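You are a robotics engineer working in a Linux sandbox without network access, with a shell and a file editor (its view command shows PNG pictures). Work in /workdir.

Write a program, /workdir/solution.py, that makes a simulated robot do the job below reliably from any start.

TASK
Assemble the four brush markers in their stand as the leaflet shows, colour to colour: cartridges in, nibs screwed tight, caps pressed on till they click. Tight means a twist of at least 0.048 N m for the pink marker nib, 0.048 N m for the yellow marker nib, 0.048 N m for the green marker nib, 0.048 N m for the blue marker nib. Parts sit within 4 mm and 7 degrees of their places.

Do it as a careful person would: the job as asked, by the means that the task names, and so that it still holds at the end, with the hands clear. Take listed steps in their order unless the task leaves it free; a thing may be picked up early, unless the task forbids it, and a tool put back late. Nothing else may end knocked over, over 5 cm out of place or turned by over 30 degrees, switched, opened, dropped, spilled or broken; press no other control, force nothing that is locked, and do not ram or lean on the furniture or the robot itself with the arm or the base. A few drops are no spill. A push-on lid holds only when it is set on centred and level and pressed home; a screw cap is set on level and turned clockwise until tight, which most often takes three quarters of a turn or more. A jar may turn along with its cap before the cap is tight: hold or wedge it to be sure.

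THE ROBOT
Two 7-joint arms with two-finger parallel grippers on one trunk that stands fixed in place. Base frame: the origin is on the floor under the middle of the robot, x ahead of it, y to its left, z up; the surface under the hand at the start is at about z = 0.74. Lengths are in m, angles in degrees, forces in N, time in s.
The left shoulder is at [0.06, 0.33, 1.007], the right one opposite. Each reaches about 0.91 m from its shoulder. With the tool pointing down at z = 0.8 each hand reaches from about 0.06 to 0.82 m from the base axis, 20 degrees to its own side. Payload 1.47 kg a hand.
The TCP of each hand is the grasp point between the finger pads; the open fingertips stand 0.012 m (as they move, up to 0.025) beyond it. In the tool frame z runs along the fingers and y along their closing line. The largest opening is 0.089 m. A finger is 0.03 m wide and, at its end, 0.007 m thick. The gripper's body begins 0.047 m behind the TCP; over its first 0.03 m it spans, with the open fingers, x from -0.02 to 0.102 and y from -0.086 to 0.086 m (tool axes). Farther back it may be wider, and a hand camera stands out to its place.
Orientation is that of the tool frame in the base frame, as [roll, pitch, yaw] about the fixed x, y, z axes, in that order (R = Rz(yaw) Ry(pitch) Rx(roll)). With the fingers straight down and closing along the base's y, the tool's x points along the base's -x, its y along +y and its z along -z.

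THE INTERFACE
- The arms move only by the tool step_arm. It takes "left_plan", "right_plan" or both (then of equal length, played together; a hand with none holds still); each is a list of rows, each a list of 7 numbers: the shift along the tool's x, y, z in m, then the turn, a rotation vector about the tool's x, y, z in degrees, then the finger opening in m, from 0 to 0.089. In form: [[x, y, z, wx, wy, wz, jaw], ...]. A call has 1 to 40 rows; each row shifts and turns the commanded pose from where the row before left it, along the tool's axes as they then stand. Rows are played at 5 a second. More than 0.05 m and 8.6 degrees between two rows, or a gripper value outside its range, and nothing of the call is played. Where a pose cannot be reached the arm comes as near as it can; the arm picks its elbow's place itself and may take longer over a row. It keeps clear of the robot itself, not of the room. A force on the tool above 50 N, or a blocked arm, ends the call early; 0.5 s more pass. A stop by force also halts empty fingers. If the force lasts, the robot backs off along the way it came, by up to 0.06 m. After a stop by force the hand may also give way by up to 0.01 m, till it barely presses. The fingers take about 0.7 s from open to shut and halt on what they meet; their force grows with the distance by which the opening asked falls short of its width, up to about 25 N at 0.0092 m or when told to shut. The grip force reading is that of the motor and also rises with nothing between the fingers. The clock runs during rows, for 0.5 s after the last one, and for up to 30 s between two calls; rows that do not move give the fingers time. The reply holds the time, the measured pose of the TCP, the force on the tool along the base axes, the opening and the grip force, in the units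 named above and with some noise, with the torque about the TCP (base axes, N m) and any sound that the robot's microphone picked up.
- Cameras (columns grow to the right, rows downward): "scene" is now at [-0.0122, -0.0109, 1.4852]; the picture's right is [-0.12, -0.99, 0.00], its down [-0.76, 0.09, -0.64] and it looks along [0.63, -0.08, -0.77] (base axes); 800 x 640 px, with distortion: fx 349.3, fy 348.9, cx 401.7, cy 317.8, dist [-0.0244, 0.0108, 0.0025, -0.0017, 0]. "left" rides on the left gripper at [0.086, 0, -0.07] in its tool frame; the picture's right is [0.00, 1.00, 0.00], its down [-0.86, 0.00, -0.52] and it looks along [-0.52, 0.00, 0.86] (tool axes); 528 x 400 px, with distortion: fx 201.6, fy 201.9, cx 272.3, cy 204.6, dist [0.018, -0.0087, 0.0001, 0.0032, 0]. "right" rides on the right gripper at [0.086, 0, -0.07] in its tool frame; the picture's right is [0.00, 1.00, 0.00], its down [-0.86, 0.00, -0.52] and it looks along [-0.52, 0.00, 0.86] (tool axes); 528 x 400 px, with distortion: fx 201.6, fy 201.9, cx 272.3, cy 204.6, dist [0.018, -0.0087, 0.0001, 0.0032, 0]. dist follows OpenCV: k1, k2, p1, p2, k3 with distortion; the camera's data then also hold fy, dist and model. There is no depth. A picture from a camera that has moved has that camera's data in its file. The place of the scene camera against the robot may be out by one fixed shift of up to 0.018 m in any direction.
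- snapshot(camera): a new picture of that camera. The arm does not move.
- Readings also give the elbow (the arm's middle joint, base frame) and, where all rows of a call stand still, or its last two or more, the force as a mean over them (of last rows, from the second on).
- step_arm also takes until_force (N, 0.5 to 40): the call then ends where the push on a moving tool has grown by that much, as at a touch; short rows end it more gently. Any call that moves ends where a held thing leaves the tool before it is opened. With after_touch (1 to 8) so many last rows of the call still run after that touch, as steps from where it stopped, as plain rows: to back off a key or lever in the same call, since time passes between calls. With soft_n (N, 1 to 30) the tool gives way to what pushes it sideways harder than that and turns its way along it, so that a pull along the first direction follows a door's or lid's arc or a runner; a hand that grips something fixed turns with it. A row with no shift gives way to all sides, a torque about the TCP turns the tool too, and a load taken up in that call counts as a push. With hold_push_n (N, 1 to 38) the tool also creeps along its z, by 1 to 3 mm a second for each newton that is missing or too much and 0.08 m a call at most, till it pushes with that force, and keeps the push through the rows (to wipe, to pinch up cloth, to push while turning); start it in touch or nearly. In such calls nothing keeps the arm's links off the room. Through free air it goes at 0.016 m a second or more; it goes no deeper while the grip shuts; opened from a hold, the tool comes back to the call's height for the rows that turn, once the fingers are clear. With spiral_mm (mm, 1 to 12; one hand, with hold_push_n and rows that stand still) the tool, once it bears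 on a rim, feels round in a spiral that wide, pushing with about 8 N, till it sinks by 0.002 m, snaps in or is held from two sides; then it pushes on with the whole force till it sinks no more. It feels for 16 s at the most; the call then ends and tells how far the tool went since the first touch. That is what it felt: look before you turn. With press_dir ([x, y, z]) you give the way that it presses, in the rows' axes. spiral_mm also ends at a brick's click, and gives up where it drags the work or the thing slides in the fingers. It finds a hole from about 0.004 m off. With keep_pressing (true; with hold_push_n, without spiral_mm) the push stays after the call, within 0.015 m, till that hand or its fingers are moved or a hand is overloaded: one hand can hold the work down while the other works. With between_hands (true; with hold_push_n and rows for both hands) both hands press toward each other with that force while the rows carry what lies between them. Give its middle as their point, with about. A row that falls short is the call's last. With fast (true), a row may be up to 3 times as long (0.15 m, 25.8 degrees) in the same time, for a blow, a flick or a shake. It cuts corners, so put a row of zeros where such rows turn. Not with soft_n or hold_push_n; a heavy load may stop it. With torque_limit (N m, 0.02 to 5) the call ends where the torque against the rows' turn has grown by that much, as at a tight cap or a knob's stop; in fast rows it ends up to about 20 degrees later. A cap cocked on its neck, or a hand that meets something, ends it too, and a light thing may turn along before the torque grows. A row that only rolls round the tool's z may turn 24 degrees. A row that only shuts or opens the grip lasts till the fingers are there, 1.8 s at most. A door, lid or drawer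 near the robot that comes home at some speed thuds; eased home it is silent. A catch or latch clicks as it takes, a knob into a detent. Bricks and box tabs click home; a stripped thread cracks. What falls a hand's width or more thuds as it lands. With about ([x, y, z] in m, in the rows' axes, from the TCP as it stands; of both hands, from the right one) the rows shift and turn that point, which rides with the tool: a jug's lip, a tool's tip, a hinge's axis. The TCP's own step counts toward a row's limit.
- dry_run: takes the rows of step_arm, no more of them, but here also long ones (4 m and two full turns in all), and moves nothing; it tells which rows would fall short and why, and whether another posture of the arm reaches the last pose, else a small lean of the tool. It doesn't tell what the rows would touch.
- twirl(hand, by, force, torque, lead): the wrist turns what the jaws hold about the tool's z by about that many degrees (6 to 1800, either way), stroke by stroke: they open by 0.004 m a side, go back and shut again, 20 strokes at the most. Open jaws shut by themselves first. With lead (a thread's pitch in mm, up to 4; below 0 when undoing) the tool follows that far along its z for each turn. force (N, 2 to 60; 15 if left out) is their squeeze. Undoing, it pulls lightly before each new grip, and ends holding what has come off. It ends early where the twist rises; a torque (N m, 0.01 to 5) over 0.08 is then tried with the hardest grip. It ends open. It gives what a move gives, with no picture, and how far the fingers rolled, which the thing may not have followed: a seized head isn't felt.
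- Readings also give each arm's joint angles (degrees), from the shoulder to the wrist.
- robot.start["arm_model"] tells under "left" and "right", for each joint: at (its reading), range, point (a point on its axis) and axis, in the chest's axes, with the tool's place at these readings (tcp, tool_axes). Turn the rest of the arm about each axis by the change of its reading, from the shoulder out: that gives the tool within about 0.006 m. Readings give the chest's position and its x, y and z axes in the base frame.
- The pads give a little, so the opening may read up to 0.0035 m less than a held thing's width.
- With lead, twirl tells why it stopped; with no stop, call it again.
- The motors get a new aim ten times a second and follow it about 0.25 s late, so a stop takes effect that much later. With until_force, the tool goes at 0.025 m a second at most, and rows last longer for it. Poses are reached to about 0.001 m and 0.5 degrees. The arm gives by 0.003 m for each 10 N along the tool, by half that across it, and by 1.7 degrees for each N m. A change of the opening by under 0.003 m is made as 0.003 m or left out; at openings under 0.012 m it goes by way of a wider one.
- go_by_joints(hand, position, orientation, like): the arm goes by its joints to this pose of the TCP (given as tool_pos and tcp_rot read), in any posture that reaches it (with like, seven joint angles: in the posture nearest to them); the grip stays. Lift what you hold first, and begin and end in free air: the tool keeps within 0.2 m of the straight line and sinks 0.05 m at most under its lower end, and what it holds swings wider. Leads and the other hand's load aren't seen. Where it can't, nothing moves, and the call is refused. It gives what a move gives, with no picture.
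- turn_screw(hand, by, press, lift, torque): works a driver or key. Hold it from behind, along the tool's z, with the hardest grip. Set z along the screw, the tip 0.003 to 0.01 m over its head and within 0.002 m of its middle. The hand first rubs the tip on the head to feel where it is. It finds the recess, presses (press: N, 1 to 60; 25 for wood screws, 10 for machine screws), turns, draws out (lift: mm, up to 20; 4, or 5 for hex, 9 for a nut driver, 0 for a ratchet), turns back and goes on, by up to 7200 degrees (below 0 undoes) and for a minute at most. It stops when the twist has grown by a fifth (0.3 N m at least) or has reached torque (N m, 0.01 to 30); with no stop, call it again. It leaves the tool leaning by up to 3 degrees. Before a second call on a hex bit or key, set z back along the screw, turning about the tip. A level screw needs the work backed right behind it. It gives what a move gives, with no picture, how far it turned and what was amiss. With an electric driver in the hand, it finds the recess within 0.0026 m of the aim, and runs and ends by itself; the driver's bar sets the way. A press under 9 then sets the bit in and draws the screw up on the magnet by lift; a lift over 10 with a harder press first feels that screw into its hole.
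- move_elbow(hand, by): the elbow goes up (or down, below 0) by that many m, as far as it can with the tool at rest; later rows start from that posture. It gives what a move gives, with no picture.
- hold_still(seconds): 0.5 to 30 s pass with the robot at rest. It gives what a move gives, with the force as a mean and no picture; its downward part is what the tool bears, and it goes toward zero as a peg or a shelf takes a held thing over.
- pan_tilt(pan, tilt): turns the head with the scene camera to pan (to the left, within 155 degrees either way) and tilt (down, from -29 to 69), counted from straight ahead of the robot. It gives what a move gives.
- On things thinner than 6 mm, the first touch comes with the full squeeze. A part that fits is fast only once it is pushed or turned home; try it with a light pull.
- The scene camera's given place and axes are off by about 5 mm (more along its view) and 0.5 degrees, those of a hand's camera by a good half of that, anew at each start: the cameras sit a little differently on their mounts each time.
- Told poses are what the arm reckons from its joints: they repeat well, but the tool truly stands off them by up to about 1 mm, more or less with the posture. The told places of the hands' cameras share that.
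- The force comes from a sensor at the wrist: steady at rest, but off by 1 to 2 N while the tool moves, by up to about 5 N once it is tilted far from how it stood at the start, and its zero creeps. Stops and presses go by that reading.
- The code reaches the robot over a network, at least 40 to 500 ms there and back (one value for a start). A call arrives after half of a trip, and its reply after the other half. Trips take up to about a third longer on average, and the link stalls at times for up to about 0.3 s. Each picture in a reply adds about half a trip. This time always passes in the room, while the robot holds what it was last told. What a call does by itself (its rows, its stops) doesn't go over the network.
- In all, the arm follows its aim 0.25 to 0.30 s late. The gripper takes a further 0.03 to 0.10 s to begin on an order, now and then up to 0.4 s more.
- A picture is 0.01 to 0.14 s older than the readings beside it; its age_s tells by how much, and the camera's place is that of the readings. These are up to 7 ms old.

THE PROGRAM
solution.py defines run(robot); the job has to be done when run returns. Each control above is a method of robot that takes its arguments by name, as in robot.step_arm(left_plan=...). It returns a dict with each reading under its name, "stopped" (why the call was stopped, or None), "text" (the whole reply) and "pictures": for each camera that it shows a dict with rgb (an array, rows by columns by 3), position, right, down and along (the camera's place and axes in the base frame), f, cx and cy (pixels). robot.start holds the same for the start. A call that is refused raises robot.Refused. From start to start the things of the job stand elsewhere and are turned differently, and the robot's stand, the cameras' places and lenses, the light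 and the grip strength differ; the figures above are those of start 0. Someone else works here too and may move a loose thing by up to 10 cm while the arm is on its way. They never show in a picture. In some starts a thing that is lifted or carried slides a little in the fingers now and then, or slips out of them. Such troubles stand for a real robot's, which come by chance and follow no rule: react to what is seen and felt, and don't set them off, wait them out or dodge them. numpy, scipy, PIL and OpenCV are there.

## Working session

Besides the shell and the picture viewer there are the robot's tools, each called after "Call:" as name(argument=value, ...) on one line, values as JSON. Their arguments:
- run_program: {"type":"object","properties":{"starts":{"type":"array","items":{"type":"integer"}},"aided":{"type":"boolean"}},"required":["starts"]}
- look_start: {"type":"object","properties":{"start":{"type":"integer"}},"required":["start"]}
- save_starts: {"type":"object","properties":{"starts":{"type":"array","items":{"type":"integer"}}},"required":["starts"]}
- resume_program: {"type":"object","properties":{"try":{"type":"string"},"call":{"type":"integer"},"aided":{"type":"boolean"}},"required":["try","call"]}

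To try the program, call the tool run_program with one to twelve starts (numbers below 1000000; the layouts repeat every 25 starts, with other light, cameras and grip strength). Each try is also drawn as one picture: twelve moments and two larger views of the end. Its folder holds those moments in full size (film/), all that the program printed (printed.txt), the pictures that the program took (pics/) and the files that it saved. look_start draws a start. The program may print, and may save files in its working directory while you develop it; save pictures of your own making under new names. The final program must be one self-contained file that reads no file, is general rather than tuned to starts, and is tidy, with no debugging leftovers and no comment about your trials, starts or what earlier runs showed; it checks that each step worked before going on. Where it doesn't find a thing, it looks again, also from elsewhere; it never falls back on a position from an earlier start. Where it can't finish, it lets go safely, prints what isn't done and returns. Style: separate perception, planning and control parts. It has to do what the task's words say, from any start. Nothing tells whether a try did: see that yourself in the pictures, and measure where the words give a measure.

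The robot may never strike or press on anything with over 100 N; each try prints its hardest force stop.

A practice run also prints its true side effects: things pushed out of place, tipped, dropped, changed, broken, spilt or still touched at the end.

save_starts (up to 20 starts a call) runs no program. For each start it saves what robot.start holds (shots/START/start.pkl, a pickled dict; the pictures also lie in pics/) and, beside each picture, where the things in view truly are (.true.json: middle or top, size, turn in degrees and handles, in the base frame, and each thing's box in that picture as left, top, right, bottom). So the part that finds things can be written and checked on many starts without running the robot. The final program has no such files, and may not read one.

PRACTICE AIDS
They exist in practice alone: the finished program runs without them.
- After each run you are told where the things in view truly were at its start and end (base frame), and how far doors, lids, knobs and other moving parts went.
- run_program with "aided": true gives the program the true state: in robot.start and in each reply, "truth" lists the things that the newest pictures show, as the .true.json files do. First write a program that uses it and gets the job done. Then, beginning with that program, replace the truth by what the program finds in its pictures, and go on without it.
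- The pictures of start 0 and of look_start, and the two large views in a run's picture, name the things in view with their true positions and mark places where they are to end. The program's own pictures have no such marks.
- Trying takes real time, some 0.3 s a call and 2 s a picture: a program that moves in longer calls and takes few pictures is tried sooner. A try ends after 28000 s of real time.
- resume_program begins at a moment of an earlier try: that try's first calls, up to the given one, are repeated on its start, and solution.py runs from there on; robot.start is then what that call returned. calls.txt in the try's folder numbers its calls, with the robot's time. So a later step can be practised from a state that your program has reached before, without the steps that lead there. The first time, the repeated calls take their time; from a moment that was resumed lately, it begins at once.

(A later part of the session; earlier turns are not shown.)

```bash
cd /workdir; sed -n 520,810p src/20_perception.py
```

```text
# --- The table from the head's camera ----------------------------------------

SURFACE_REDNESS = {"table": (-0.24, -0.075), "pale": (-0.075, 0.08), "wood": (0.05, 0.4)}
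CELL = 4 * MM
WORK_AREA = np.array([[0.2, -0.8], [1.1, 0.8]])


def surface(view, name):
    """For each pixel, from 0 to 1, how surely it shows that surface."""
    if name not in view.maps:
        low, high = SURFACE_REDNESS[name]
        view.maps[name] = np.clip(0.5 + np.minimum(view.redness - low, high - view.redness) / 0.05, 0, 1)
    return view.maps[name]


def placements(view, name, height, inside, outside, yaws):
    """Level poses, best first, at which one rectangle (x0, x1, y0, y1) shows a surface and others the table."""
    xs, ys = (np.arange(low, high, CELL) for low, high in WORK_AREA.T)
    cells = np.stack(np.meshgrid(xs, ys, [height], indexing="ij"), -1)[:, :, 0]
    own, table = (sample(surface(view, key), view.project(cells)) for key in (name, "table"))
    ticks = np.arange(-60, 61) * CELL
    offsets = np.stack(np.meshgrid(ticks, ticks, indexing="ij"), -1)

    def share(image, rectangles, yaw):
        x, y = np.moveaxis(offsets @ turn(UP * yaw)[:2, :2], -1, 0)
        masks = [(x >= x0) & (x <= x1) & (y >= y0) & (y <= y1) for x0, x1, y0, y1 in rectangles]
        return cv2.filter2D(image, -1, np.float32(np.mean([m / m.sum() for m in masks], axis=0)),
                            borderType=cv2.BORDER_CONSTANT)

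    scores = np.array([share(own, [inside], yaw) + share(table, outside, yaw) for yaw in yaws]) / 2
    while scores.max() > 0.55:
        k, row, column = np.unravel_index(np.argmax(scores), scores.shape)
        yield make_pose(cells[row, column], turn(UP * yaws[k]))
        scores[:, np.linalg.norm(cells - cells[row, column], axis=-1) < 0.2] = 0


def slab_placements(view, name, size, height):
    x, y = np.asarray(size[:2]) / 2
    near, far = 6 * MM, 22 * MM + height - TABLE_Z
    rim = [(x + near, x + far, -y, y), (-x - far, -x - near, -y, y),
           (-x, x, y + near, y + far), (-x, x, -y - far, -y - near)]
    return placements(view, name, height, (-x, x, -y, y), rim, np.arange(-90, 90, 4))


def fit_on_table(views, corners, pose, reaches, spread=(15, 15)):
    return fit_outline(views, OnTable(corners), pose, [*spread, 0.01, 0.01, 0.01, 4], reaches)


def refined(views, thing, reaches=(6, 4, 2, 2), spread=(15, 15)):
    """A board or the leaflet as the views show it; as it was if they show too little of it."""
    fit = fit_on_table(views, thing.corners(), thing.pose, reaches, spread)
    return replace(thing, pose=fit.pose) if fit.support > 0.4 and fit.found > 60 else thing


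def find_stand(view, known):
    """The stand, with the order of the colours read from its labels; or None. A known one has not been turned round."""
    patch = np.array([(x, y, 0) for x in (-10, 0, 10) for y in (-3, 0, 3)]) * MM

    def label_shares(stand):
        pixels = view.project(transform(stand.pose, LABELS[:, None] + patch))
        return np.array([sample(paint(view, colour), label).mean() for colour, label in zip(stand.order, pixels)])

    for rough in slab_placements(view, "wood", STAND_SIZE, STAND_TOP):
        away = unit((rough[:3, 3] - view.origin) * [1, 1, 0])   # its front passes for a part of its top
        fits = [fit_on_table([view], Stand.corners(), shifted(rough, away * k * MM), (6, 4, 2, 2)) for k in (0, 15, 30)]
        fitted = max(fits, key=lambda fit: fit.support).pose
        stands = [Stand(pose, order) for pose in (fitted, fitted @ make_pose(np.zeros(3), turn(UP * 180)))
                  for order in itertools.permutations(COLOURS)
                  if not known or (order == known.order and pose[:3, 0] @ known.pose[:3, 0] > 0)]
        best = max(stands, key=lambda stand: label_shares(stand).sum())
        if np.sum(label_shares(best) > 0.3) >= (2 if known else 3):
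            return best
    return None


def find_boards(view, known):
    """The boards. The one with studs shows them as dark dots, but so do sockets once their parts are gone."""
    light = view.rgb.max(axis=2)
    dots = 1 - ndimage.minimum_filter(light, 7) / (cv2.medianBlur(np.uint8(light.clip(0, 255)), 15) + 1.0)
    boards = []
    for rough in itertools.islice(slab_placements(view, "pale", BOARD_SIZE, STUD_BOARD_TOP), 2):
        board = refined([view], Board(rough, True))
        pixels = view.project(transform(board.pose, STUDS))
        coloured = np.max([sample(cv2.dilate(paint(view, c), np.ones((7, 7))), pixels) for c in COLOURS], axis=0)
        studded = [other.studded for other in known if np.linalg.norm(other.pose[:3, 3] - board.pose[:3, 3]) < 0.15]
        if not (studded[0] if studded else np.sum((sample(dots, pixels) > 0.25) & (coloured < 0.3)) >= 2):
            raised = shifted(board.pose, (SOCKET_BOARD_TOP - STUD_BOARD_TOP) * UP)
            board = refined([view], Board(raised, False))
        boards.append(board)
    return boards


def find_leaflet(view):
    y = LEAFLET_WIDTH / 2
    rim = [(-0.02, -0.004, -y, y), (0, 0.05, y + 0.01, y + 0.05), (0, 0.05, -y - 0.05, -y - 0.01)]
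    for rough in placements(view, "pale", TABLE_Z, (0.004, 0.03, -y, y), rim, np.arange(-40, 41, 4)):
        fit = fit_on_table([view], Leaflet.corners(), rough, (6, 4, 2, 2))
        if fit.support > 0.25:
            return Leaflet(fit.pose)
    return None


def blank_out_fixtures(view, world):
    """Take the leaflet's prints, the labels and the markers in the stand out of a view's colours."""
    prints = hull_mask(view, [transform(world.leaflet.pose, Leaflet.corners(13 * MM))] if world.leaflet else [], 2)
    patch = np.array([(x, y, 0) for x in (-25, 25) for y in (-11, 11)]) * MM
    for colour, label in zip(world.stand.order, LABELS):
        pieces = [transform(world.stand.pose, label + patch)]
        if world.progress[colour]:
            pieces += [corners for corners, _, _ in slices_of(world.marker(colour))]
        view.fixed[colour] = np.uint8(prints | hull_mask(view, pieces, 4))
        paint(view, colour)[view.fixed[colour] > 0] = 0


def find_spots(view, world):
    """The patches of the parts' colours on the table, the boards and the stand that no known part accounts for."""
    blank_out_fixtures(view, world)
    light = view.rgb.mean(axis=2)
    lit = light > 0.4 * np.percentile(light, 75)
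    ground = np.float32(lit) * np.maximum(surface(view, "table"), surface(view, "pale"))
    ground[hull_mask(view, [world.stand.solid().skin(1.0)], 0)] = 1
    least_area = 30 * MM ** 2 * (view.focus[0] / (view.origin[2] - TABLE_Z)) ** 2
    spots = []
    for colour in COLOURS:
        patches = unexplained(view, colour, world.loose.values(), 0.35)
        for pixels in blobs(cv2.morphologyEx(np.uint8(patches), cv2.MORPH_CLOSE, np.ones((7, 3))), least_area):
            middle = pixels.mean(axis=0)
            around = middle + circle(1.0)[:, :2] * (np.ptp(pixels, axis=0) / 2 + 5)
            rough = view.on_plane(middle, SOCKET_BOARD_TOP + 20 * MM)[0]
            level, height = world.level_at(rough), (70 if world.has_sockets_at(rough) else 25) * MM
            place = view.on_plane(middle, level + height / 2)[0]
            if sample(ground, around).mean() > 0.5 and np.all((WORK_AREA[0] < place[:2]) & (place[:2] < WORK_AREA[1])):
                solid = Rod(place - UP * height / 2, place + UP * height / 2, 18 * MM)
                spots.append(Spot(colour, place, [solid] if level < STAND_TOP - MM else []))
    return spots


def note_scene(view, world):
    """Take what is known of the table anew from a view of all of it; tells whether it shows the stand."""
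    stand = find_stand(view, world.stand)
    if stand:
        if not world.stand or np.abs(transform(world.stand.pose, HOLES) - transform(stand.pose, HOLES)).max() > 15 * MM:
            world.stand = stand     # else the close look that was had of it tells more
        world.leaflet = find_leaflet(view) or world.leaflet
        world.boards, world.loose = find_boards(view, world.boards), {}
        world.spots = find_spots(view, world)
    return bool(stand)


# --- Close looks with a hand's camera ----------------------------------------

LOOK_RADIUS = 0.085     # how far from the place looked at a pair of views shows all


def measure_stand(views, stand):
    """The stand's pose from its outline and then from its holes; or None."""
    rough = fit_on_table(views, Stand.corners(), stand.pose, (24, 12, 6, 3))
    fit = fit_outline(views, Holes(HOLES), rough.pose, [5, 5, 0.05, 0.01, 0.01, 2], (5, 3, 2, 2))
    best = fit if fit.support > 0.5 else rough if rough.support > 0.4 else None
    return best and replace(stand, pose=best.pose)


def rested(part, world):
    """A part that seems to rest on the ground or in a socket, set exactly there."""
    level = world.level_at(part.at(np.linspace(0.2, 0.8, 3) * part.kind.shank))
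    if part.tilt < 5 and world.has_sockets_at(part.foot) and part.lowest < level - SOCKET_DEPTH / 2:
        level -= SOCKET_DEPTH
    gap = part.lowest - level
    return part.moved(-UP * gap) if abs(np.sin(np.radians(2 * part.tilt))) < 0.17 and abs(gap) < 6 * MM else part


def right_way_up(views, part):
    """A standing cap as its upper end shows it: the open end is dark in the middle. Other parts stay as they are."""
    if part.kind is not CAP or part.is_lying:
        return part
    top = part.middle + UP * CAP.length / 2
    middle, rim = (np.median([sample(view.rgb.sum(axis=2), view.project(top + circle(radius))) for view in views])
                   for radius in (4 * MM, 8.3 * MM))
    return part if (middle < 0.65 * rim) == (part.axis[2] < 0) else part.reversed()


def note_parts(views, place, world):
    """Bring what is known of the loose parts round a place up to date; gives the parts that were seen well."""
    def is_near(point, reach=LOOK_RADIUS):
        return np.linalg.norm((point - place)[:2]) < reach

    world.boards = [refined(views, board, (22, 12, 6, 3, 2)) for board in world.boards]
    world.leaflet = world.leaflet and refined(views, world.leaflet, (14, 8, 3, 2), spread=(15, 0.01))
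    world.loose = {key: part for key, part in world.loose.items() if not is_near(part.middle)}
    world.spots = [spot for spot in world.spots if not is_near(spot.place)]
    for view in views:
        blank_out_fixtures(view, world)
    found = []
    for colour in COLOURS:
        sightings = find_parts(views, colour, world, lambda p: is_near(p, 1.4 * LOOK_RADIUS))
        parts = [right_way_up(views, rested(s.part, world)) for s in sightings
                 if s.seen > 0.9 and is_near(s.part.middle, 1.2 * LOOK_RADIUS)]
        for part in parts:
            world.note(part)
        found += parts
        patches = unexplained(views[0], colour, [*world.loose.values(), *(s.part for s in sightings)])
        for pixels in blobs(cv2.morphologyEx(np.uint8(patches), cv2.MORPH_OPEN, np.ones((3, 3))), 50):
            rough = views[0].on_plane(pixels.mean(axis=0), STUD_BOARD_TOP + 10 * MM)[0]
            level, height = world.level_at(rough), (70 if world.has_sockets_at(rough) else 22) * MM
            (x, y), size, angle = cv2.minAreaRect(np.float32(views[0].on_plane(pixels, level + 10 * MM)[:, :2]))
            middle = np.array([x, y, level + height / 2])
            if is_near(middle):
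                world.spots.append(Spot(colour, middle, [Box(make_pose(middle, turn(UP * angle)), [*size, height])]))
    return found


def note_strays(views, world):
    """Take note of loose parts that have come to lie or to stand on top of the stand."""
    stand = world.stand.solid()
    for view in views:
        blank_out_fixtures(view, world)
    for colour in COLOURS:
        for sighting in find_parts(views, colour, world, lambda point: stand.distance(point) < 0.12):
            if is_on_stand(sighting.part, world):
                world.note(rested(sighting.part, world))


def measure_again(view, part, sunk, world):
    """A part from one close view, with its height taken as known; None if it isn't there.

    A part that is mostly hidden, or partly hidden and seems not to have moved, is taken to be where it was.
    """
    view = without_blinds(view, part, sunk, world)
    if compare([view], part, sunk).seen < 0.4:
        return part
    spread = [0.1, 4, 4, 4, 0.2, 1] if part.is_lying else [4, 4, 0.1, 0.1, 0.1, 1]
    sighting = measure_part([view], part, spread, sunk, (8, 5, 3, 2, 2))
    moved = np.linalg.norm(sighting.part.middle - part.middle)
    if sighting.seen > 0.4 and sighting.quality > 0.55 and moved < 7 * MM:
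        return sighting.part
    return part if sighting.quality > 0.3 and moved < 4 * MM else None


def measure_slide(views, load):
    """From views given in the tool frame: how a part lies in the fingers if it has plainly slid, else None."""
    for view in views:
        view.clear[cv2.GaussianBlur(view.rgb, (0, 0), 1).max(axis=2) < 30] = 0     # too dark to show a colour
    side, pivot = np.array([0.0, 1.0, 0.0]), UP * (fingertip(load.width) - 12 * MM)
    across = np.cross(side, unit(load.middle - views[0].origin))
    slides = [load.placed(make_pose(pivot + across * shift, turn(side * angle)) @ make_pose(-pivot))
              for shift in np.arange(-20, 21, 2.5) * MM for angle in range(-40, 41, 10)]
    gains = np.array([compare(views, part).gain for part in slides]) / (len(views) * part_mask(views[0], load, 0).sum())
    ends = views[0].project(np.array([part.at(np.array([0, load.kind.length])) for part in (load, *slides)]))
    slight = np.linalg.norm(ends[1:] - ends[0], axis=-1).max(axis=1) <= 7
    return slides[np.argmax(gains)] if gains.max() - gains[slight].max() > 0.075 else None


def measure_marker(views, marker):
    """The sighting of a marker that stands in its hole, where it may lean a little."""
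    return measure_part(views, marker, [3, 3, 0.4, 0.4, 0.4, 1], HOLE_DEPTH, (7, 5, 3, 2, 2))


def measure_nib(views, nib):
    """A nib on its barrel, seen from above, with its height taken as known; None if it isn't there."""
    sighting = measure_part(views, nib, [4, 4, 2, 0.2, 0.2, 1], reaches=(8, 5, 3, 2, 2))
    shift = sighting.part.at(NIB.shank / 2) - nib.at(NIB.shank / 2)
    return nib.moved(shift * [1, 1, 0]) if sighting.quality > 0.55 else None


def measure_hole(views, hole):
    """The middle of one of the stand's holes from a guess, which holds if the hand hides it; None if it isn't there."""
    fit = fit_outline(views, Holes([np.zeros(3)]), make_pose(hole), [4, 4, 0.3, 0.01, 0.01, 0.01], (6, 4, 2, 2))
    return hole if fit.expected < 40 else fit.pose[:3, 3] if fit.support > 0.5 else None


def measure_aim(views, world, step, colour):
    """The point on which a step's part has to be centred; None if its hole or its marker isn't there."""
    if step is SET_BARREL:
        stands = (measure_stand(views, world.stand), world.stand)
        holes = (measure_hole(views, stand.hole(colour)) for stand in stands if stand)
        return next((hole for hole in holes if hole is not None), None)
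    sighting = measure_marker(views, world.marker(colour))
    return sighting.part.at(step.narrows) if sighting.quality > 0.55 and sighting.seen > 0.3 else None


def steps_seen(views, world, colour):
    """How many steps the marker of a colour looks to have been through, but for the last one, which does not show.

    None if the views show neither a marker nor an empty hole.
    """
    sightings = [measure_marker(views, world.marker(colour, steps)) for steps in range(1, len(STEPS))]
    best = max(sightings, key=lambda sighting: sighting.gain)
    if best.quality > 0.55:
        return sightings.index(best) + 1
    return None if measure_hole(views, world.stand.hole(colour)) is None else 0
```

```bash
cd /workdir; cat src/50_job.py
```

```text
# =============================================================================
# The job
# =============================================================================

TRIES = 10                  # for each step of each marker
FRESH_STARTS = 6            # tries in a row to clear the hands and to take in the table
SNUG = 0.06                 # N m: a little over what the task asks
TIGHT = 0.14                # N m: the nib is at the end of its thread, which bears much more
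THREAD_PITCH = 2 * MM
THREAD_TURN = 1070          # from a nib that is set on to one that is tight


class Job:
    def __init__(self, robot):
        self.rig = Rig(robot)
        self.arms = [Arm(self.rig, hand) for hand in HANDS]
        self.world = World()
        self.scene_shift = np.zeros(3)              # what the head's camera is out by
        self.failed_picks = []                      # the poses of the hand at which they failed
        self.misses = collections.Counter()         # failed picks in a row, by kind and colour
        self.turned = dict.fromkeys(COLOURS, 0.0)   # how far each nib has been screwed on
        self.clicked = set()                        # the colours of the caps that were heard to go home

    # --- Getting about

    def other(self, arm):
        return self.arms[1 - self.arms.index(arm)]

    def planner(self, arm):
        other = self.other(arm)
        return Planner(arm.chain, arm.posture, self.world, other.chain.solids(other.posture, other.width),
                       self.failed_picks, arm.refused)

    def travel(self, arm, reach):
        """Go to the posture above a reach. Where the robot strays from the route, the rest is planned anew."""
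        if reach is None:
            raise Setback(f"the {arm.hand} arm cannot get there")
        arm.refused.append(reach.above)
        for _ in range(12):
            route = self.planner(arm).route(reach.above, arm.width, arm.load)
            if route is None:
                break
            if arm.go_along(route):
                arm.refused.pop()
                return
        raise Setback(f"no free way for the {arm.hand} arm")

    def park(self, arm):
        if not arm.parked:
            self.travel(arm, self.planner(arm).park(np.sign(arm.chain.shoulder[1])))
            arm.parked = True

    def arms_for(self, place):
        """The arms, first the one nearer to a place, each with the other one out of its way."""
        for arm in sorted(self.arms, key=lambda arm: np.linalg.norm(place - arm.chain.shoulder) + 0.05 * arm.parked):
            self.park(self.other(arm))
            yield arm

    # --- Looking

    def take_pictures(self, arm, reach):
        if arm.jaw < JAW_OPEN:
            arm.set_jaw(JAW_OPEN)
        self.travel(arm, reach)
        first = arm.picture()
        arm.move_to(shifted(reach.pose, reach.pose[:3, 1] * BASELINE))
        return [first, arm.picture()]

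    def look(self, place, distance, slant, azimuth=None, side=0):
        """Two views of a place by whichever empty hand gets there, from its shoulder's side unless told otherwise."""
        for arm in self.arms_for(place):
            facing = azimuth_of(place - arm.chain.shoulder) if azimuth is None else azimuth
            reach = not arm.load and self.planner(arm).look(place, distance, slant, facing + side)
            if reach:
                return [arm.view(*picture) for picture in self.take_pictures(arm, reach)]
        raise Setback("no hand can look there")

    def calibrate(self, arm):
        """Find how a hand's camera sits and what the light is like, while it looks at the stand."""
        self.park(self.other(arm))
        place = self.world.stand.pose[:3, 3]
        for slant in (5, 20, 35):
            reach = self.planner(arm).look(place, 0.2, slant, azimuth_of(place - arm.chain.shoulder))
            pictures = self.take_pictures(arm, reach)
            arm.gains = white_balance(pictures[0][0])
            arm.mount = find_camera_mount([picture for picture, _ in pictures], arm.width)
            if arm.mount is not None:
                stand = measure_stand([arm.view(*picture) for picture in pictures], self.world.stand)
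                if stand:
                    return stand
        arm.mount = None
        raise Setback(f"the {arm.hand} hand's camera does not show the fingers and the stand")

    def scene_view(self, picture):
        return View(picture, shifted(camera_pose(picture), self.scene_shift), white_balance(picture))

    def survey(self):
        """Take in the whole table with the head's camera, with both arms out of the way."""
        for arm in self.arms:
            self.park(arm)
        for pan, tilt in ((0, 50), (-20, 42), (20, 58)):
            self.rig.call("pan_tilt", pan=pan, tilt=tilt)
            picture = self.rig.picture("scene")
            if note_scene(self.scene_view(picture), self.world):
                break
        else:
            raise Setback("the stand is not in sight")
        new_arms = [arm for arm in self.arms[::-1] if arm.mount is None]
        if new_arms:
            seen = self.world.stand
            for arm in new_arms:
                self.world.stand = measured = self.calibrate(arm)
            self.scene_shift += (measured.pose - seen.pose)[:3, 3] * [1, 1, 0]
            note_scene(self.scene_view(picture), self.world)
            self.world.stand = measured

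    def inspect(self):
        """Look at the stand from the front, and correct what is known of it and of its markers."""
        world, unseen = self.world, list(COLOURS)
        for side in (0, 25, -25):
            views = self.look(world.stand.pose[:3, 3] + UP * 0.055, 0.2, 50, azimuth_of(world.stand.pose[:3, 1]), side)
            world.stand = measure_stand(views, world.stand) or world.stand
            counts = {colour: steps_seen(views, world, colour) for colour in unseen}
            unseen = [colour for colour in unseen if counts[colour] is None]
            for colour, seen in counts.items():
                done = world.progress[colour]
                if seen is not None and seen > done and STEPS[seen - 1] is TIGHTEN:
                    seen -= 1       # tightness has to be felt
                if seen not in (None, min(done, STEPS.index(PRESS_CAP))):
                    print(f"The {colour} marker looks {seen} steps done, not {done}.")
                    world.progress[colour] = seen
            note_strays(views, world)
            if not unseen:
                return
        print(f"Not made out in the stand: {', '.join(unseen)}.")

    def look_for(self, kind, colour, place, standing, side):
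        """The part, seen from close by and from a good side, if it is near the place."""
        for _ in range(3):
            target = place * [1, 1, 0] + UP * (self.world.level_at(place) + (40 * MM if standing else 10 * MM))
            views = self.look(target, *((0.21, 38) if standing else (0.18, 5)), side=side)
            found = note_parts(views, place, self.world)
            part = next((part for part in found if part.kind is kind and part.colour == colour), None)
            if part is None or (np.linalg.norm((part.middle - place)[:2]) < 40 * MM and (standing or part.is_lying)):
                break
            place, standing = part.middle, not part.is_lying
        return part

    def look_round(self):
        """Wide looks from above at the stand and the boards, which also show what the stand hides from the head."""
        world = self.world
        for thing in (world.stand, *world.boards):
            with contextlib.suppress(Setback):
                for view in self.look(thing.pose[:3, 3] + [0.04, 0, 0], 0.27, 0):
                    world.spots += find_spots(view, world)

    def locate(self, kind, colour):
        """Look for a part where it is likely to be; then look round, and again from other sides."""
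        for side in (0, 50, -50):
            visited = []
            while places := [(place, standing) for place, standing in likely_places(self.world, kind, colour)
                             if all(np.linalg.norm((place - other)[:2]) > 40 * MM for other in visited)]:
                visited.append(places[0][0])
                part = self.look_for(kind, colour, *places[0], side)
                if part:
                    return part
            if side == 0:
                self.look_round()
        raise Setback(f"the {colour} {kind.name} was not found")

    # --- Handling parts

    def come_round(self, arm, reach, part, sunk):
        """Bring the open fingers round a part, after a last look at it from just above."""
        arm.set_jaw(reach.jaw)
        self.travel(arm, reach)
        top = part.at(np.array([0, part.kind.length]))[:, 2].max() + part.kind.radius * part.is_lying
        hover = shifted(reach.pose, UP * min(reach.rise, top + 30 * MM - reach.pose[2, 3]))
        if arm.sink(hover):
            raise Setback(f"the fingers met something above the {part}")
        seen = measure_again(arm.view(*arm.picture()), part, sunk, self.world)
        if seen is None:
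            raise Setback(f"the {part} is no longer where it was")
        pose = holding(reach.load, seen, reach.pose[:3, :3] @ crosswise(reach.load))
        if not arm.settle(pose, stops=[hover[2, 3] - pose[2, 3] - 6 * MM, 8 * MM]):
            raise Setback(f"the fingers met something beside the {part}")
        return seen

    def pick(self, arm, reach, part):
        self.failed_picks.append(reach.pose)
        self.misses[part.kind, part.colour] += 1
        part = self.come_round(arm, reach, part, sunk_length(part))
        arm.grip(reach.load.width)
        arm.load = between_pads(replace(part, handle=reach.load.handle), arm.pose)
        del self.world.loose[part.kind, part.colour]
        arm.rise_to(arm.pose[2, 3] + 20 * MM, speed=0.04)
        arm.rise_to(reach.pose[2, 3] + reach.rise)
        self.failed_picks.pop()
        self.misses[part.kind, part.colour] = 0

    def lay_down(self, arm):
        reach = self.planner(arm).laying(arm.load)
        self.travel(arm, reach)
        arm.sink(shifted(reach.pose, -3 * MM * UP), stops=[20 * MM])
        part = arm.load.placed(arm.pose)
        arm.let_go()
        self.world.note(replace(part, handle=0))
        arm.rise_to(reach.pose[2, 3] + reach.rise)

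    def shove(self, part):
        """Push a part out into the open with the shut fingertips; tells whether there was a way to do so."""
        self.misses[part.kind, part.colour] = 0
        for arm in self.arms_for(part.middle):
            reach = self.planner(arm).shoving(part)
            if reach:
                arm.set_jaw(reach.jaw)
                self.travel(arm, reach)
                blocked = (not arm.settle(reach.pose, stops=[45 * MM, 8 * MM])
                           or arm.move_to(shifted(arm.pose, reach.shift), speed=0.025, until_force=TOUCH))
                self.world.note(part.moved((arm.pose - reach.pose)[:3, 3] * [1, 1, 0]))
                arm.rise_to(reach.pose[2, 3] + reach.rise)
                if blocked:
                    self.failed_picks.append(reach.pose)
                    raise Setback(f"the fingers met something while pushing the {part}")
                return True
        return False

    def make_handy(self, part):
        """Lay or push a part that can't be taken to its place, or lay one that is in its way, somewhere better."""
        points = part.at(np.linspace(0, part.kind.length, 7))[None]
        gaps = {other: clearance(other.solids(), points)[0] for other in self.world.loose.values() if other is not part}
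        for moved in [part] + [other for other in sorted(gaps, key=gaps.get) if gaps[other] < 30 * MM]:
            for arm in self.arms_for(moved.middle):
                reach = self.planner(arm).clearing(moved)
                if reach:
                    self.pick(arm, reach, moved)
                    return self.lay_down(arm)
        if not self.shove(part):
            raise Setback(f"there is no way to take the {part}")

    def fetch(self, step, colour):
        """Take the part for a step so that it can be put in its place; gives the arm that has it."""
        for _ in range(4):
            part = self.locate(step.kind, colour)
            if self.misses[step.kind, colour] >= 2 and self.shove(part):
                continue
            for arm in self.arms_for(part.middle):
                reach = self.planner(arm).fetching(part, step)
                if reach:
                    self.pick(arm, reach, part)
                    return arm
            self.make_handy(part)
        raise Setback(f"there is no way to bring the {colour} {step.kind.name} to its place")

    # --- The steps

    def take_aim(self, arm, step):
        """Carry the load over its place and look at that from both sides; gives the reach and the point to aim at."""
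        self.park(self.other(arm))
        reach = self.planner(arm).placing(arm.load, step)
        self.travel(arm, reach)
        above, pictures = shifted(reach.pose, UP * reach.rise), []
        for pose in lookouts(above):
            arm.move_to(pose)
            pictures.append(arm.picture())
        arm.check_load(pictures)
        aim = measure_aim([arm.view(*picture) for picture in pictures], self.world, step, arm.load.colour)
        if aim is None:
            raise Setback(f"the place for the {arm.load} is not as expected")
        return reach, aim

    def put_in(self, arm, step):
        """Lower the load into its place; where it stops on a rim, feel round for the opening."""
        reach, aim = self.take_aim(arm, step)
        clicks = self.rig.clicks

        def pose_at(height, offset=0.0):
            foot = aim * [1, 1, 0] + UP * (HOLE_FLOOR + height) + offset
            return holding(arm.load, replace(arm.load, foot=foot, axis=UP), reach.pose[:3, 1])

        def foot_height():
            return arm.load.placed(arm.pose).foot[2] - HOLE_FLOOR

        arm.move_to(pose_at(step.end + reach.rise))
        arm.sink(pose_at(step.mouth + 8 * MM))
        deepest = step.end - (0.0 if step is SET_CARTRIDGE else 9 * MM)
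        stops = sorted({step.mouth + 2 * MM, step.narrows + 5 * MM, step.narrows + 2 * MM}, reverse=True)
        for offset in search_offsets(reach.pose, step.play):
            touched = arm.sink(pose_at(deepest, offset), [height - deepest for height in stops], force=4.0)
            if step is SET_CAP and self.rig.clicks > clicks:
                return reach
            if not touched and step is not SET_CARTRIDGE:
                raise Setback(f"the {arm.load} meets nothing at its place")
            if foot_height() < step.inside:
                return reach
            stops = [foot_height() + 2.5 * MM, foot_height() + 1.5 * MM]
            arm.move_to(pose_at(stops[0], offset))
        raise Setback(f"the {arm.load} does not go in")

    def add_part(self, step, colour):
        arm = self.fetch(step, colour)
        clicks = self.rig.clicks
        try:
            reach = self.put_in(arm, step)
        except Setback as setback:
            if not arm.load or isinstance(setback, Slide):
                raise
            print(f"Looking again, as {setback}.")
            arm.rise_clear()
            self.survey()
            self.inspect()
            reach = self.put_in(arm, step)
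        arm.load = None
        if step is SET_NIB:
            self.turned[colour] = 0.0
        elif step is SET_CAP:
            self.press(arm, colour, clicks, (10, 14))
        arm.let_go()
        arm.rise_to(reach.pose[2, 3] + reach.rise)

    def press(self, arm, colour, clicks, forces):
        """Press a cap down, harder each time, until there are more clicks than there were."""
        self.clicked.discard(colour)
        for force in forces:
            arm.move_to(shifted(arm.pose, -12 * MM * UP), speed=0.005, until_force=force)
            if self.rig.clicks > clicks:
                self.clicked.add(colour)
                break

    def press_home(self, colour):
        """Press a cap that has not clicked yet from above, with the shut fingertips."""
        marker = self.world.marker(colour)
        for arm in () if colour in self.clicked else self.arms_for(marker.foot):
            reach = self.planner(arm).pressing(marker)
            if reach:
                arm.set_jaw(reach.jaw)
                self.travel(arm, reach)
                clicks = self.rig.clicks
                if arm.sink(shifted(reach.pose, -6 * MM * UP), stops=[18 * MM]):
                    self.press(arm, colour, clicks, (12, 22, 32))
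                arm.rise_to(reach.pose[2, 3] + reach.rise)
                break
        if colour not in self.clicked:
            raise Setback(f"the {colour} cap does not click")

    def tighten(self, colour):
        """One hand holds the barrel while the other screws the nib on, stroke by stroke."""
        marker = self.world.marker(colour)
        nib = Part(NIB, colour, marker.at(SET_NIB.end), UP)
        turner = min(self.arms, key=lambda arm: np.linalg.norm(nib.foot - arm.chain.shoulder))
        holder = self.other(turner)
        self.park(turner)
        hold = self.planner(holder).steadying(marker)
        if hold is None:
            raise Setback(f"there is no way to hold the {marker}")
        self.come_round(holder, hold, marker, HOLE_DEPTH)
        holder.grip(marker.width)
        reach = self.planner(turner).screwing(nib)
        if reach is None:
            raise Setback(f"there is no way to turn the {nib}")
        self.screw(turner, reach, nib)
        turner.rise_to(reach.pose[2, 3] + reach.rise)
        holder.let_go()
        self.park(turner)
        holder.rise_to(hold.pose[2, 3] + hold.rise)

    def screw(self, arm, reach, nib):
        def arc(first, last, per_row):
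            """Poses round the nib that follow it down as far as it has been screwed."""
            angles = np.linspace(first, last, int(np.ceil(abs(last - first) / per_row)) + 1)[1:]
            sunk = min(self.turned[nib.colour], THREAD_TURN) / 360 * THREAD_PITCH
            return np.array([shifted(turned_about(pose, nib.foot, angle), -UP * sunk) for angle in angles])

        def angle_now():
            return (azimuth_of(arm.pose[:3, 1]) - azimuth_of(pose[:3, 1]) + 180) % 360 - 180

        stroke, pictures = reach.stroke, []
        pose = shifted(reach.pose, UP * reach.rise)
        arm.set_jaw(reach.jaw)
        self.travel(arm, reach)
        for first, last in ((0, -stroke), (-stroke, stroke)):
            arm.follow(arc(first, last, 20), fast=True)
            pictures.append(arm.picture())
        nib = measure_nib([arm.view(*picture) for picture in pictures], nib)
        if nib is None:
            raise Setback("the nib is not on its barrel")
        pose = holding(reach.load, nib, pose[:3, 1])
        if arm.sink(arc(0, stroke, stroke)[-1], stops=[30 * MM, 8 * MM]):
            raise Setback(f"the fingers met something beside the {nib}")
        for _ in range(int(1.8 * THREAD_TURN / (2 * stroke)) + 1):
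            slack = arm.twist(nib.foot)
            arm.set_jaw(0.0)
            if abs(arm.width - nib.width) > 3 * MM:
                raise Setback(f"the fingers do not hold the {nib}")
            poses = arc(stroke, -stroke, 8 if self.turned[nib.colour] + 2 * stroke < 0.9 * THREAD_TURN else 5)
            lead = np.linspace(0, 2 * stroke / 360 * THREAD_PITCH, len(poses))
            tight = (arm.follow(shifted(poses, -np.outer(lead, UP)), chained=True, torque_limit=SNUG)
                     and self.turn_home(arm, nib, slack, room=angle_now() + stroke))
            self.turned[nib.colour] += stroke - angle_now()
            twist = arm.twist(nib.foot)
            arm.set_jaw(reach.jaw)
            if tight and twist - arm.twist(nib.foot) > SNUG:
                return
            arm.follow(arc(angle_now(), stroke + 0.1, 20), chained=True, fast=True)
        raise Setback(f"the {nib} does not get tight")

    @staticmethod
    def turn_home(arm, nib, slack, room):
        """Turn on in small steps, within so many degrees, while the nib drags; tells whether it came to its end."""
        twists = []
        for _ in range(int(room / 2)):
            arm.follow([turned_about(arm.pose, nib.foot, -2)])
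            twists.append(arm.twist(nib.foot) - slack)
            if twists[-1] > TIGHT or (len(twists) >= 14 and min(twists[-12:]) > SNUG):
                return True
            if len(twists) >= 4 and max(twists[-2:]) < SNUG / 2:
                break
        return False

    # --- The whole

    def withdraw(self, extra_height=0.0):
        """Get both hands up and empty: a part that one of them carries is laid down."""
        for arm in sorted(self.arms, key=lambda arm: -arm.pose[2, 3]):
            if arm.jaw == 0 and not arm.load:
                arm.let_go()
            arm.rise_clear(extra_height)
            if not arm.load:
                self.park(arm)
        for arm in self.arms:
            if arm.load:
                self.lay_down(arm)

    def next_task(self, failures):
        """The earliest step that is still to do, or None. After two failures the other markers come first."""
        tasks = [(STEPS[done], colour) for colour, done in self.world.progress.items() if done < len(STEPS)]
        tasks = [task for task in tasks if failures[task] < TRIES]
        return min(tasks, key=lambda task: (STEPS.index(task[0]), failures[task] // 2), default=None)

    def work(self, step, colour):
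        if step is TIGHTEN:
            self.tighten(colour)
        elif step is PRESS_CAP:
            self.press_home(colour)
        else:
            self.add_part(step, colour)

    def do(self):
        failures, unsure, mishaps = collections.Counter(), True, 0
        while mishaps < FRESH_STARTS and (task := self.next_task(failures)):
            step, colour = task
            try:
                if unsure:
                    mishaps += 1
                    self.withdraw(0.02 * (mishaps - 1))
                    self.survey()
                    if any(failures.values()):
                        self.inspect()
                    unsure, mishaps = False, 0
                    continue
                failures[task] += 1
                self.work(step, colour)
                self.world.progress[colour] += 1
                following = self.next_task(failures)
                if not following or following[0] is not step:
                    self.inspect()
            except Setback as setback:
                print(f"Setback at '{step.name}', {colour}: {setback}.")
                unsure = True

    def clear_away(self, arm):
        """Park an arm. A load that could not be laid on a free patch is set down right under the hand."""
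        if arm.load:
            arm.sink(shifted(arm.pose, UP * (TABLE_Z - arm.load.placed(arm.pose).lowest)))
            arm.let_go()
            arm.rise_clear()
        self.park(arm)

    def wind_up(self):
        """Leave the hands empty and clear, and tell what is not done."""
        for move in (self.withdraw, *(functools.partial(self.clear_away, arm) for arm in self.arms)):
            try:
                move()
            except Setback as setback:
                print(f"While clearing the hands: {setback}.")
        left = [f"{colour}: {step.name}" for colour, done in self.world.progress.items() for step in STEPS[done:]]
        print("Not done: " + "; ".join(left) if left else "All four markers are assembled.")


def run(robot):
    job = Job(robot)
    try:
        job.do()
    finally:
        job.wind_up()
```

```bash
cd /workdir; cat dev/t_again.py; cat dev/inject.py; cat dev/rec.py; ls runs | tail -60
```

```text
"""measure_again new against old on the recorded last looks."""
from rv import *
import sol_old as O, sys, collections
C=collections.Counter(); KO={k.name:k for k in O.KINDS}
for run in sys.argv[1:]:
    S=shots(run)
    for i,s in enumerate(S):
        if s['tag'] not in('pick','tighten') or s['cam']=='scene': continue
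        w=world(s); t=tool(s)[:3,3]
        p=min(w.loose.values() if s['tag']=='pick' else w.markers(),key=lambda p:np.linalg.norm((p.middle-t)[:2]))
        sunk=sunk_length(p) if s['tag']=='pick' else HOLE_DEPTH
        v=wview(s); a=O.measure_again(wview(s),p,sunk); b=measure_again(v,p,sunk,w); seen=compare([v],p,sunk).seen
        T=s['T'].get(tname(p.kind,p.colour)) if s['tag']=='pick' else None
        C['n']+=1; C['hidden']+=seen<.4
        if (a is None)!=(b is None) or (a and np.linalg.norm(a.middle-b.middle)>.4*MM) or seen<.4:
            print(run,i,p,'seen %.2f'%seen,[x and T and round(np.linalg.norm(x.middle-T['centre'])*1000,1) for x in (p,a,b)], a and b and round(np.linalg.norm(a.middle-b.middle)*1000,1))
print(C)
# ---- development: fault injection ----
LIMIT = 30
def print(*a):
    log('PRINT', *a); NPRINT[0] += 1
    if a[0].startswith(('All four', 'Not done', 'While')): builtins.print(NPRINT[0], a[0][:100])
    if NPRINT[0] == LIMIT: raise Abort()
FAULT = {}; RNG = []
_init2 = Job.__init__
def _job2(self, robot):
    _init2(self, robot)
    rng = np.random.default_rng(int(robot.start['pictures']['scene']['rgb'].sum()) % 100003); RNG.append(rng)
    for step in (SET_BARREL, SET_CARTRIDGE, SET_NIB, SET_CAP):
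        FAULT[step, COLOURS[rng.integers(4)]] = str(rng.choice(['drop', 'drop', 'abort', 'aim'] + ['nopress'] * (step is SET_CAP)))
    if rng.random() < 0.4: FAULT[TIGHTEN, COLOURS[rng.integers(4)]] = 'abort'
    log('FAULTS', [(s.name, c, f) for (s, c), f in FAULT.items()])
Job.__init__ = _job2
NOW = {}
_work = Job.work
def _work2(self, step, colour):
    NOW.clear(); NOW.update(f=FAULT.get((step, colour)), key=(step, colour), n=0)
    return _work(self, step, colour)
Job.work = _work2
def spent():
    log('INJECT', NOW['key'][0].name, NOW['key'][1], NOW['f']); FAULT.pop(NOW['key'], None); NOW['f'] = None
_ta = Job.take_aim
def _take_aim(self, arm, step):
    if NOW['f'] == 'drop': NOW['n'] = int(RNG[0].integers(1, 8))
    reach, aim = _ta(self, arm, step)
    if NOW['f'] == 'aim':
        spent(); aim = aim + heading(np.float64(RNG[0].uniform(0, 360))) * 3.5 * MM
    return reach, aim
Job.take_aim = _take_aim
_ck = Arm.checked
def _checked(self, reply, may_stop):
    if NOW.get('f') == 'drop' and NOW['n'] and self.load:
        NOW['n'] -= 1
        if not NOW['n']:
            spent()
            for jaw in (self.width + 0.012, 0.0): reply = self.rig.call('step_arm', **{self.hand + '_plan': [[0] * 6 + [jaw]]})
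    return _ck(self, reply, may_stop)
Arm.checked = _checked
_sink = Arm.sink
def _sink2(self, pose, stops=(), force=TOUCH):
    if force == 4.0 and NOW['f'] in ('abort', 'nopress'):
        _sink(self, shifted(pose, UP * 16 * MM), stops[:1])
        if NOW['f'] == 'nopress':
            return True
        NOW['n'] += 1
        if NOW['n'] == 2: spent()
        raise Setback('injected')
    return _sink(self, pose, stops, force)
Arm.sink = _sink2
_press = Job.press
def _press2(self, arm, colour, clicks, forces):
    if NOW['f'] == 'nopress':
        spent(); forces = ()
    return _press(self, arm, colour, clicks, forces)
Job.press = _press2
_tw = Arm.twist
def _twist(self, point):
    if NOW['f'] == 'abort':
        NOW['n'] += 1
        if NOW['n'] == 8:
            spent(); raise Setback('injected')
    return _tw(self, point)
Arm.twist = _twist

# ---- development hooks ----
import pickle, time, builtins, traceback
np.set_printoptions(precision=2, suppress=True, linewidth=200)
LOG = open('log.txt', 'w')
def log(*a): builtins.print(*a, file=LOG, flush=True)
class Abort(Exception): pass
NPRINT = [0]; LIMIT = 7
def print(*a):
    log('PRINT', *a); builtins.print(*[str(x)[:110] for x in a]); NPRINT[0] += 1
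    if NPRINT[0] == LIMIT: raise Abort()
NSHOT = [0]; TRUTH = {}; TAG = ['']; NCALL = [0]; JOB = []
def _picture(self, camera):
    r = self.robot.snapshot(camera=camera); NCALL[0] += 1
    pic = r['pictures'][camera]
    for t in r.get('truth') or []: TRUTH[t['name']] = t
    j = JOB[0]; arm = [a for a in j.arms if a.hand == camera]
    enc = lambda p: p and (p.kind.name, p.colour, p.foot, p.axis)
    shot = dict(cam=camera, tag=TAG[0], pic={k: v for k, v in pic.items() if k != 'rgb'}, truth=r.get('truth'),
                png=cv2.imencode('.png', pic['rgb'])[1], state={k: v for k, v in self.readings.items() if k not in ('pictures', 'truth', 'arm_model')},
                mount=arm and arm[0].mount, gains=arm and arm[0].gains, load=arm and enc(arm[0].load), progress=dict(j.world.progress),
                stand=j.world.stand and (j.world.stand.pose, j.world.stand.order), loose=[enc(p) for p in j.world.loose.values()],
                boards=[(b.pose, b.studded) for b in j.world.boards], leaflet=j.world.leaflet and (j.world.leaflet.solid().pose, 2 * j.world.leaflet.solid().half))
    log('   shot', NSHOT[0], camera, TAG[0]); NSHOT[0] += 1
    with open('shots.pkl', 'ab') as f: pickle.dump(shot, f)
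    return pic
Rig.picture = _picture
_call = Rig.call
def _logged(self, control, **kw):
    NCALL[0] += 1
    try: r = _call(self, control, **kw)
    except Setback as e:
        log('   REFUSED', control, str(e)[:200]); raise
    h = kw.get('hand') or ('left' if 'left_plan' in kw else 'right')
    extra = [x for x in r['text'].split('\n') if not x.startswith(('left_', 'right_', 'chest', 'head', 'time_s', 'left joints', 'right joints', 'stopped in', 'truth')) and x]
    plan = kw.get(h + '_plan', [])
    st = (r['stopped'] or '').replace('the force on the tool changed by as much as was asked; the commanded pose now lies on th', 'TOUCH;')
    log(f"  #{NCALL[0]} {r['time_s']:6.1f} {control[:2]} {h[0]} n{len(plan)}" + ('f' if 'until_force' in kw else '') + ('t' if 'torque_limit' in kw else ''), np.array(r[h + '_tool_pos']) * 1000, 'q', np.round(r[h + '_joint angles']).astype(int), 'F', r[h + '_ft_force'], 'T', r[h + '_ft_torque'], 'w', r[h + '_width'],
        ('dq %.0f' % np.abs(np.array(kw['like']) - r[h + '_joint angles']).max()) if 'like' in kw else '', st[:45] if 'TOUCH' in st else st[:160], ' '.join(extra)[:160])
    return r
Rig.call = _logged
def tname(p): return f"{p.colour} {'ink' if p.kind is CARTRIDGE else 'marker'} {p.kind.name}"
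def terr(p):
    t = TRUTH.get(tname(p)); return 'err %s' % ((p.middle - t['centre']) / MM).round(1) if t else ''
def show(x):
    if isinstance(x, Part): return f"<{x} {(x.middle / MM).round(1)} tilt {x.tilt:.1f} az {azimuth_of(x.axis):.0f} {terr(x) if x.middle[2] > .5 else ''}>"
    if isinstance(x, Reach): return f"<reach cost {x.cost:.1f} tilt {angle_between(x.pose[:3, 2], -UP):.0f} xaz {azimuth_of(x.pose[:3, 0]):.0f} jaw {x.jaw / MM:.0f} q {x.posture.round().astype(int)} " + (f"th {angle_between(x.load.axis, -UP):.0f} contact {contact_length(x.load) / MM:.0f} foot {(x.load.foot / MM).round()}" if x.load else '') + (f" stroke {x.stroke}" if x.stroke else '') + '>'
    if isinstance(x, Stand): return f"<stand {x.pose[:3, 3] / MM} {azimuth_of(x.pose[:3, 0]):.1f} {TRUTH.get('marker stand', {}).get('centre')}>"
    if isinstance(x, Sighting): return f"{show(x.part)} q {x.quality:.2f} seen {x.seen:.2f} gain {x.gain:.0f}"
    if isinstance(x, (list, tuple)): return '[' + ', '.join(show(y) for y in x) + ']'
    if isinstance(x, np.ndarray): return str((x / MM).round(1)) if x.shape == (3,) else ''
    if isinstance(x, (Step, Kind)): return x.name
    if isinstance(x, Arm): return x.hand
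    return str(x) if isinstance(x, (str, int, float, type(None))) else ''
def traced(owner, name, enter=False):
    f = getattr(owner, name) if owner else globals()[name]
    def g(*a, **k):
        if enter: log('>', name, *[show(x) for x in a if not isinstance(x, Reach)]); TAG[0] = name
        t = time.process_time(); r = f(*a, **k)
        if not enter: log('=', name, show(r), '%.1fs' % (time.process_time() - t))
        return r
    setattr(owner, name, g) if owner else globals().__setitem__(name, g)
for n in ('survey', 'inspect', 'look_for', 'pick', 'lay_down', 'make_handy', 'add_part', 'tighten', 'take_aim', 'screw', 'withdraw', 'calibrate', 'press_home', 'press', 'look_round', 'shove'): traced(Job, n, True)
for n in ('fetching', 'clearing', 'steadying', 'screwing', 'pressing', 'shoving'): traced(Planner, n)
for n in ('measure_stand', 'note_parts', 'measure_again', 'measure_aim', 'measure_nib', 'steps_seen'): traced(None, n)
_cl = Arm.check_load
def _check_load(self, pictures):
    t = TRUTH.get(tname(self.load)); p = self.load.placed(self.pose)
    if t: log('= load err(tool)', ((p.middle - t['centre']) @ self.pose[:3, :3] / MM).round(1), 'tilt %.0f' % p.tilt, 'true', t.get('tilt'))
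    _cl(self, pictures)
Arm.check_load = _check_load
_init = Job.__init__
def _job(self, robot):
    _init(self, robot); JOB.append(self)
    if 'arm_model' in robot.start: pickle.dump({k: v for k, v in robot.start.items() if k != 'pictures'}, open('start.pkl', 'wb'))
Job.__init__ = _job
_run = run
def run(robot):
    try: _run(robot)
    except Abort: pass
    except Exception: log(traceback.format_exc()); builtins.print(traceback.format_exc()[-400:])
024_start117
024_start118
024_start119
024_start120
024_start122
025_start200
025_start201
025_start202
025_start203
025_start204
025_start207
025_start208
025_start209
025_start210
025_start212
025_start214
025_start216
026_start300
026_start301
026_start303
026_start305
026_start306
026_start308
026_start313
026_start316
026_start317
026_start319
027_start305
028_start305
029_start305
030_start317
031_start316
032_start301
032_start313
032_start320
032_start321
032_start322
032_start323
032_start324
032_start327
032_start329
032_start332
032_start334
032_start335
033_start334
034_start400
034_start401
034_start402
034_start403
034_start404
034_start405
034_start406
034_start407
034_start408
034_start409
034_start410
034_start411
036_start403
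037_start403
038_start407
```

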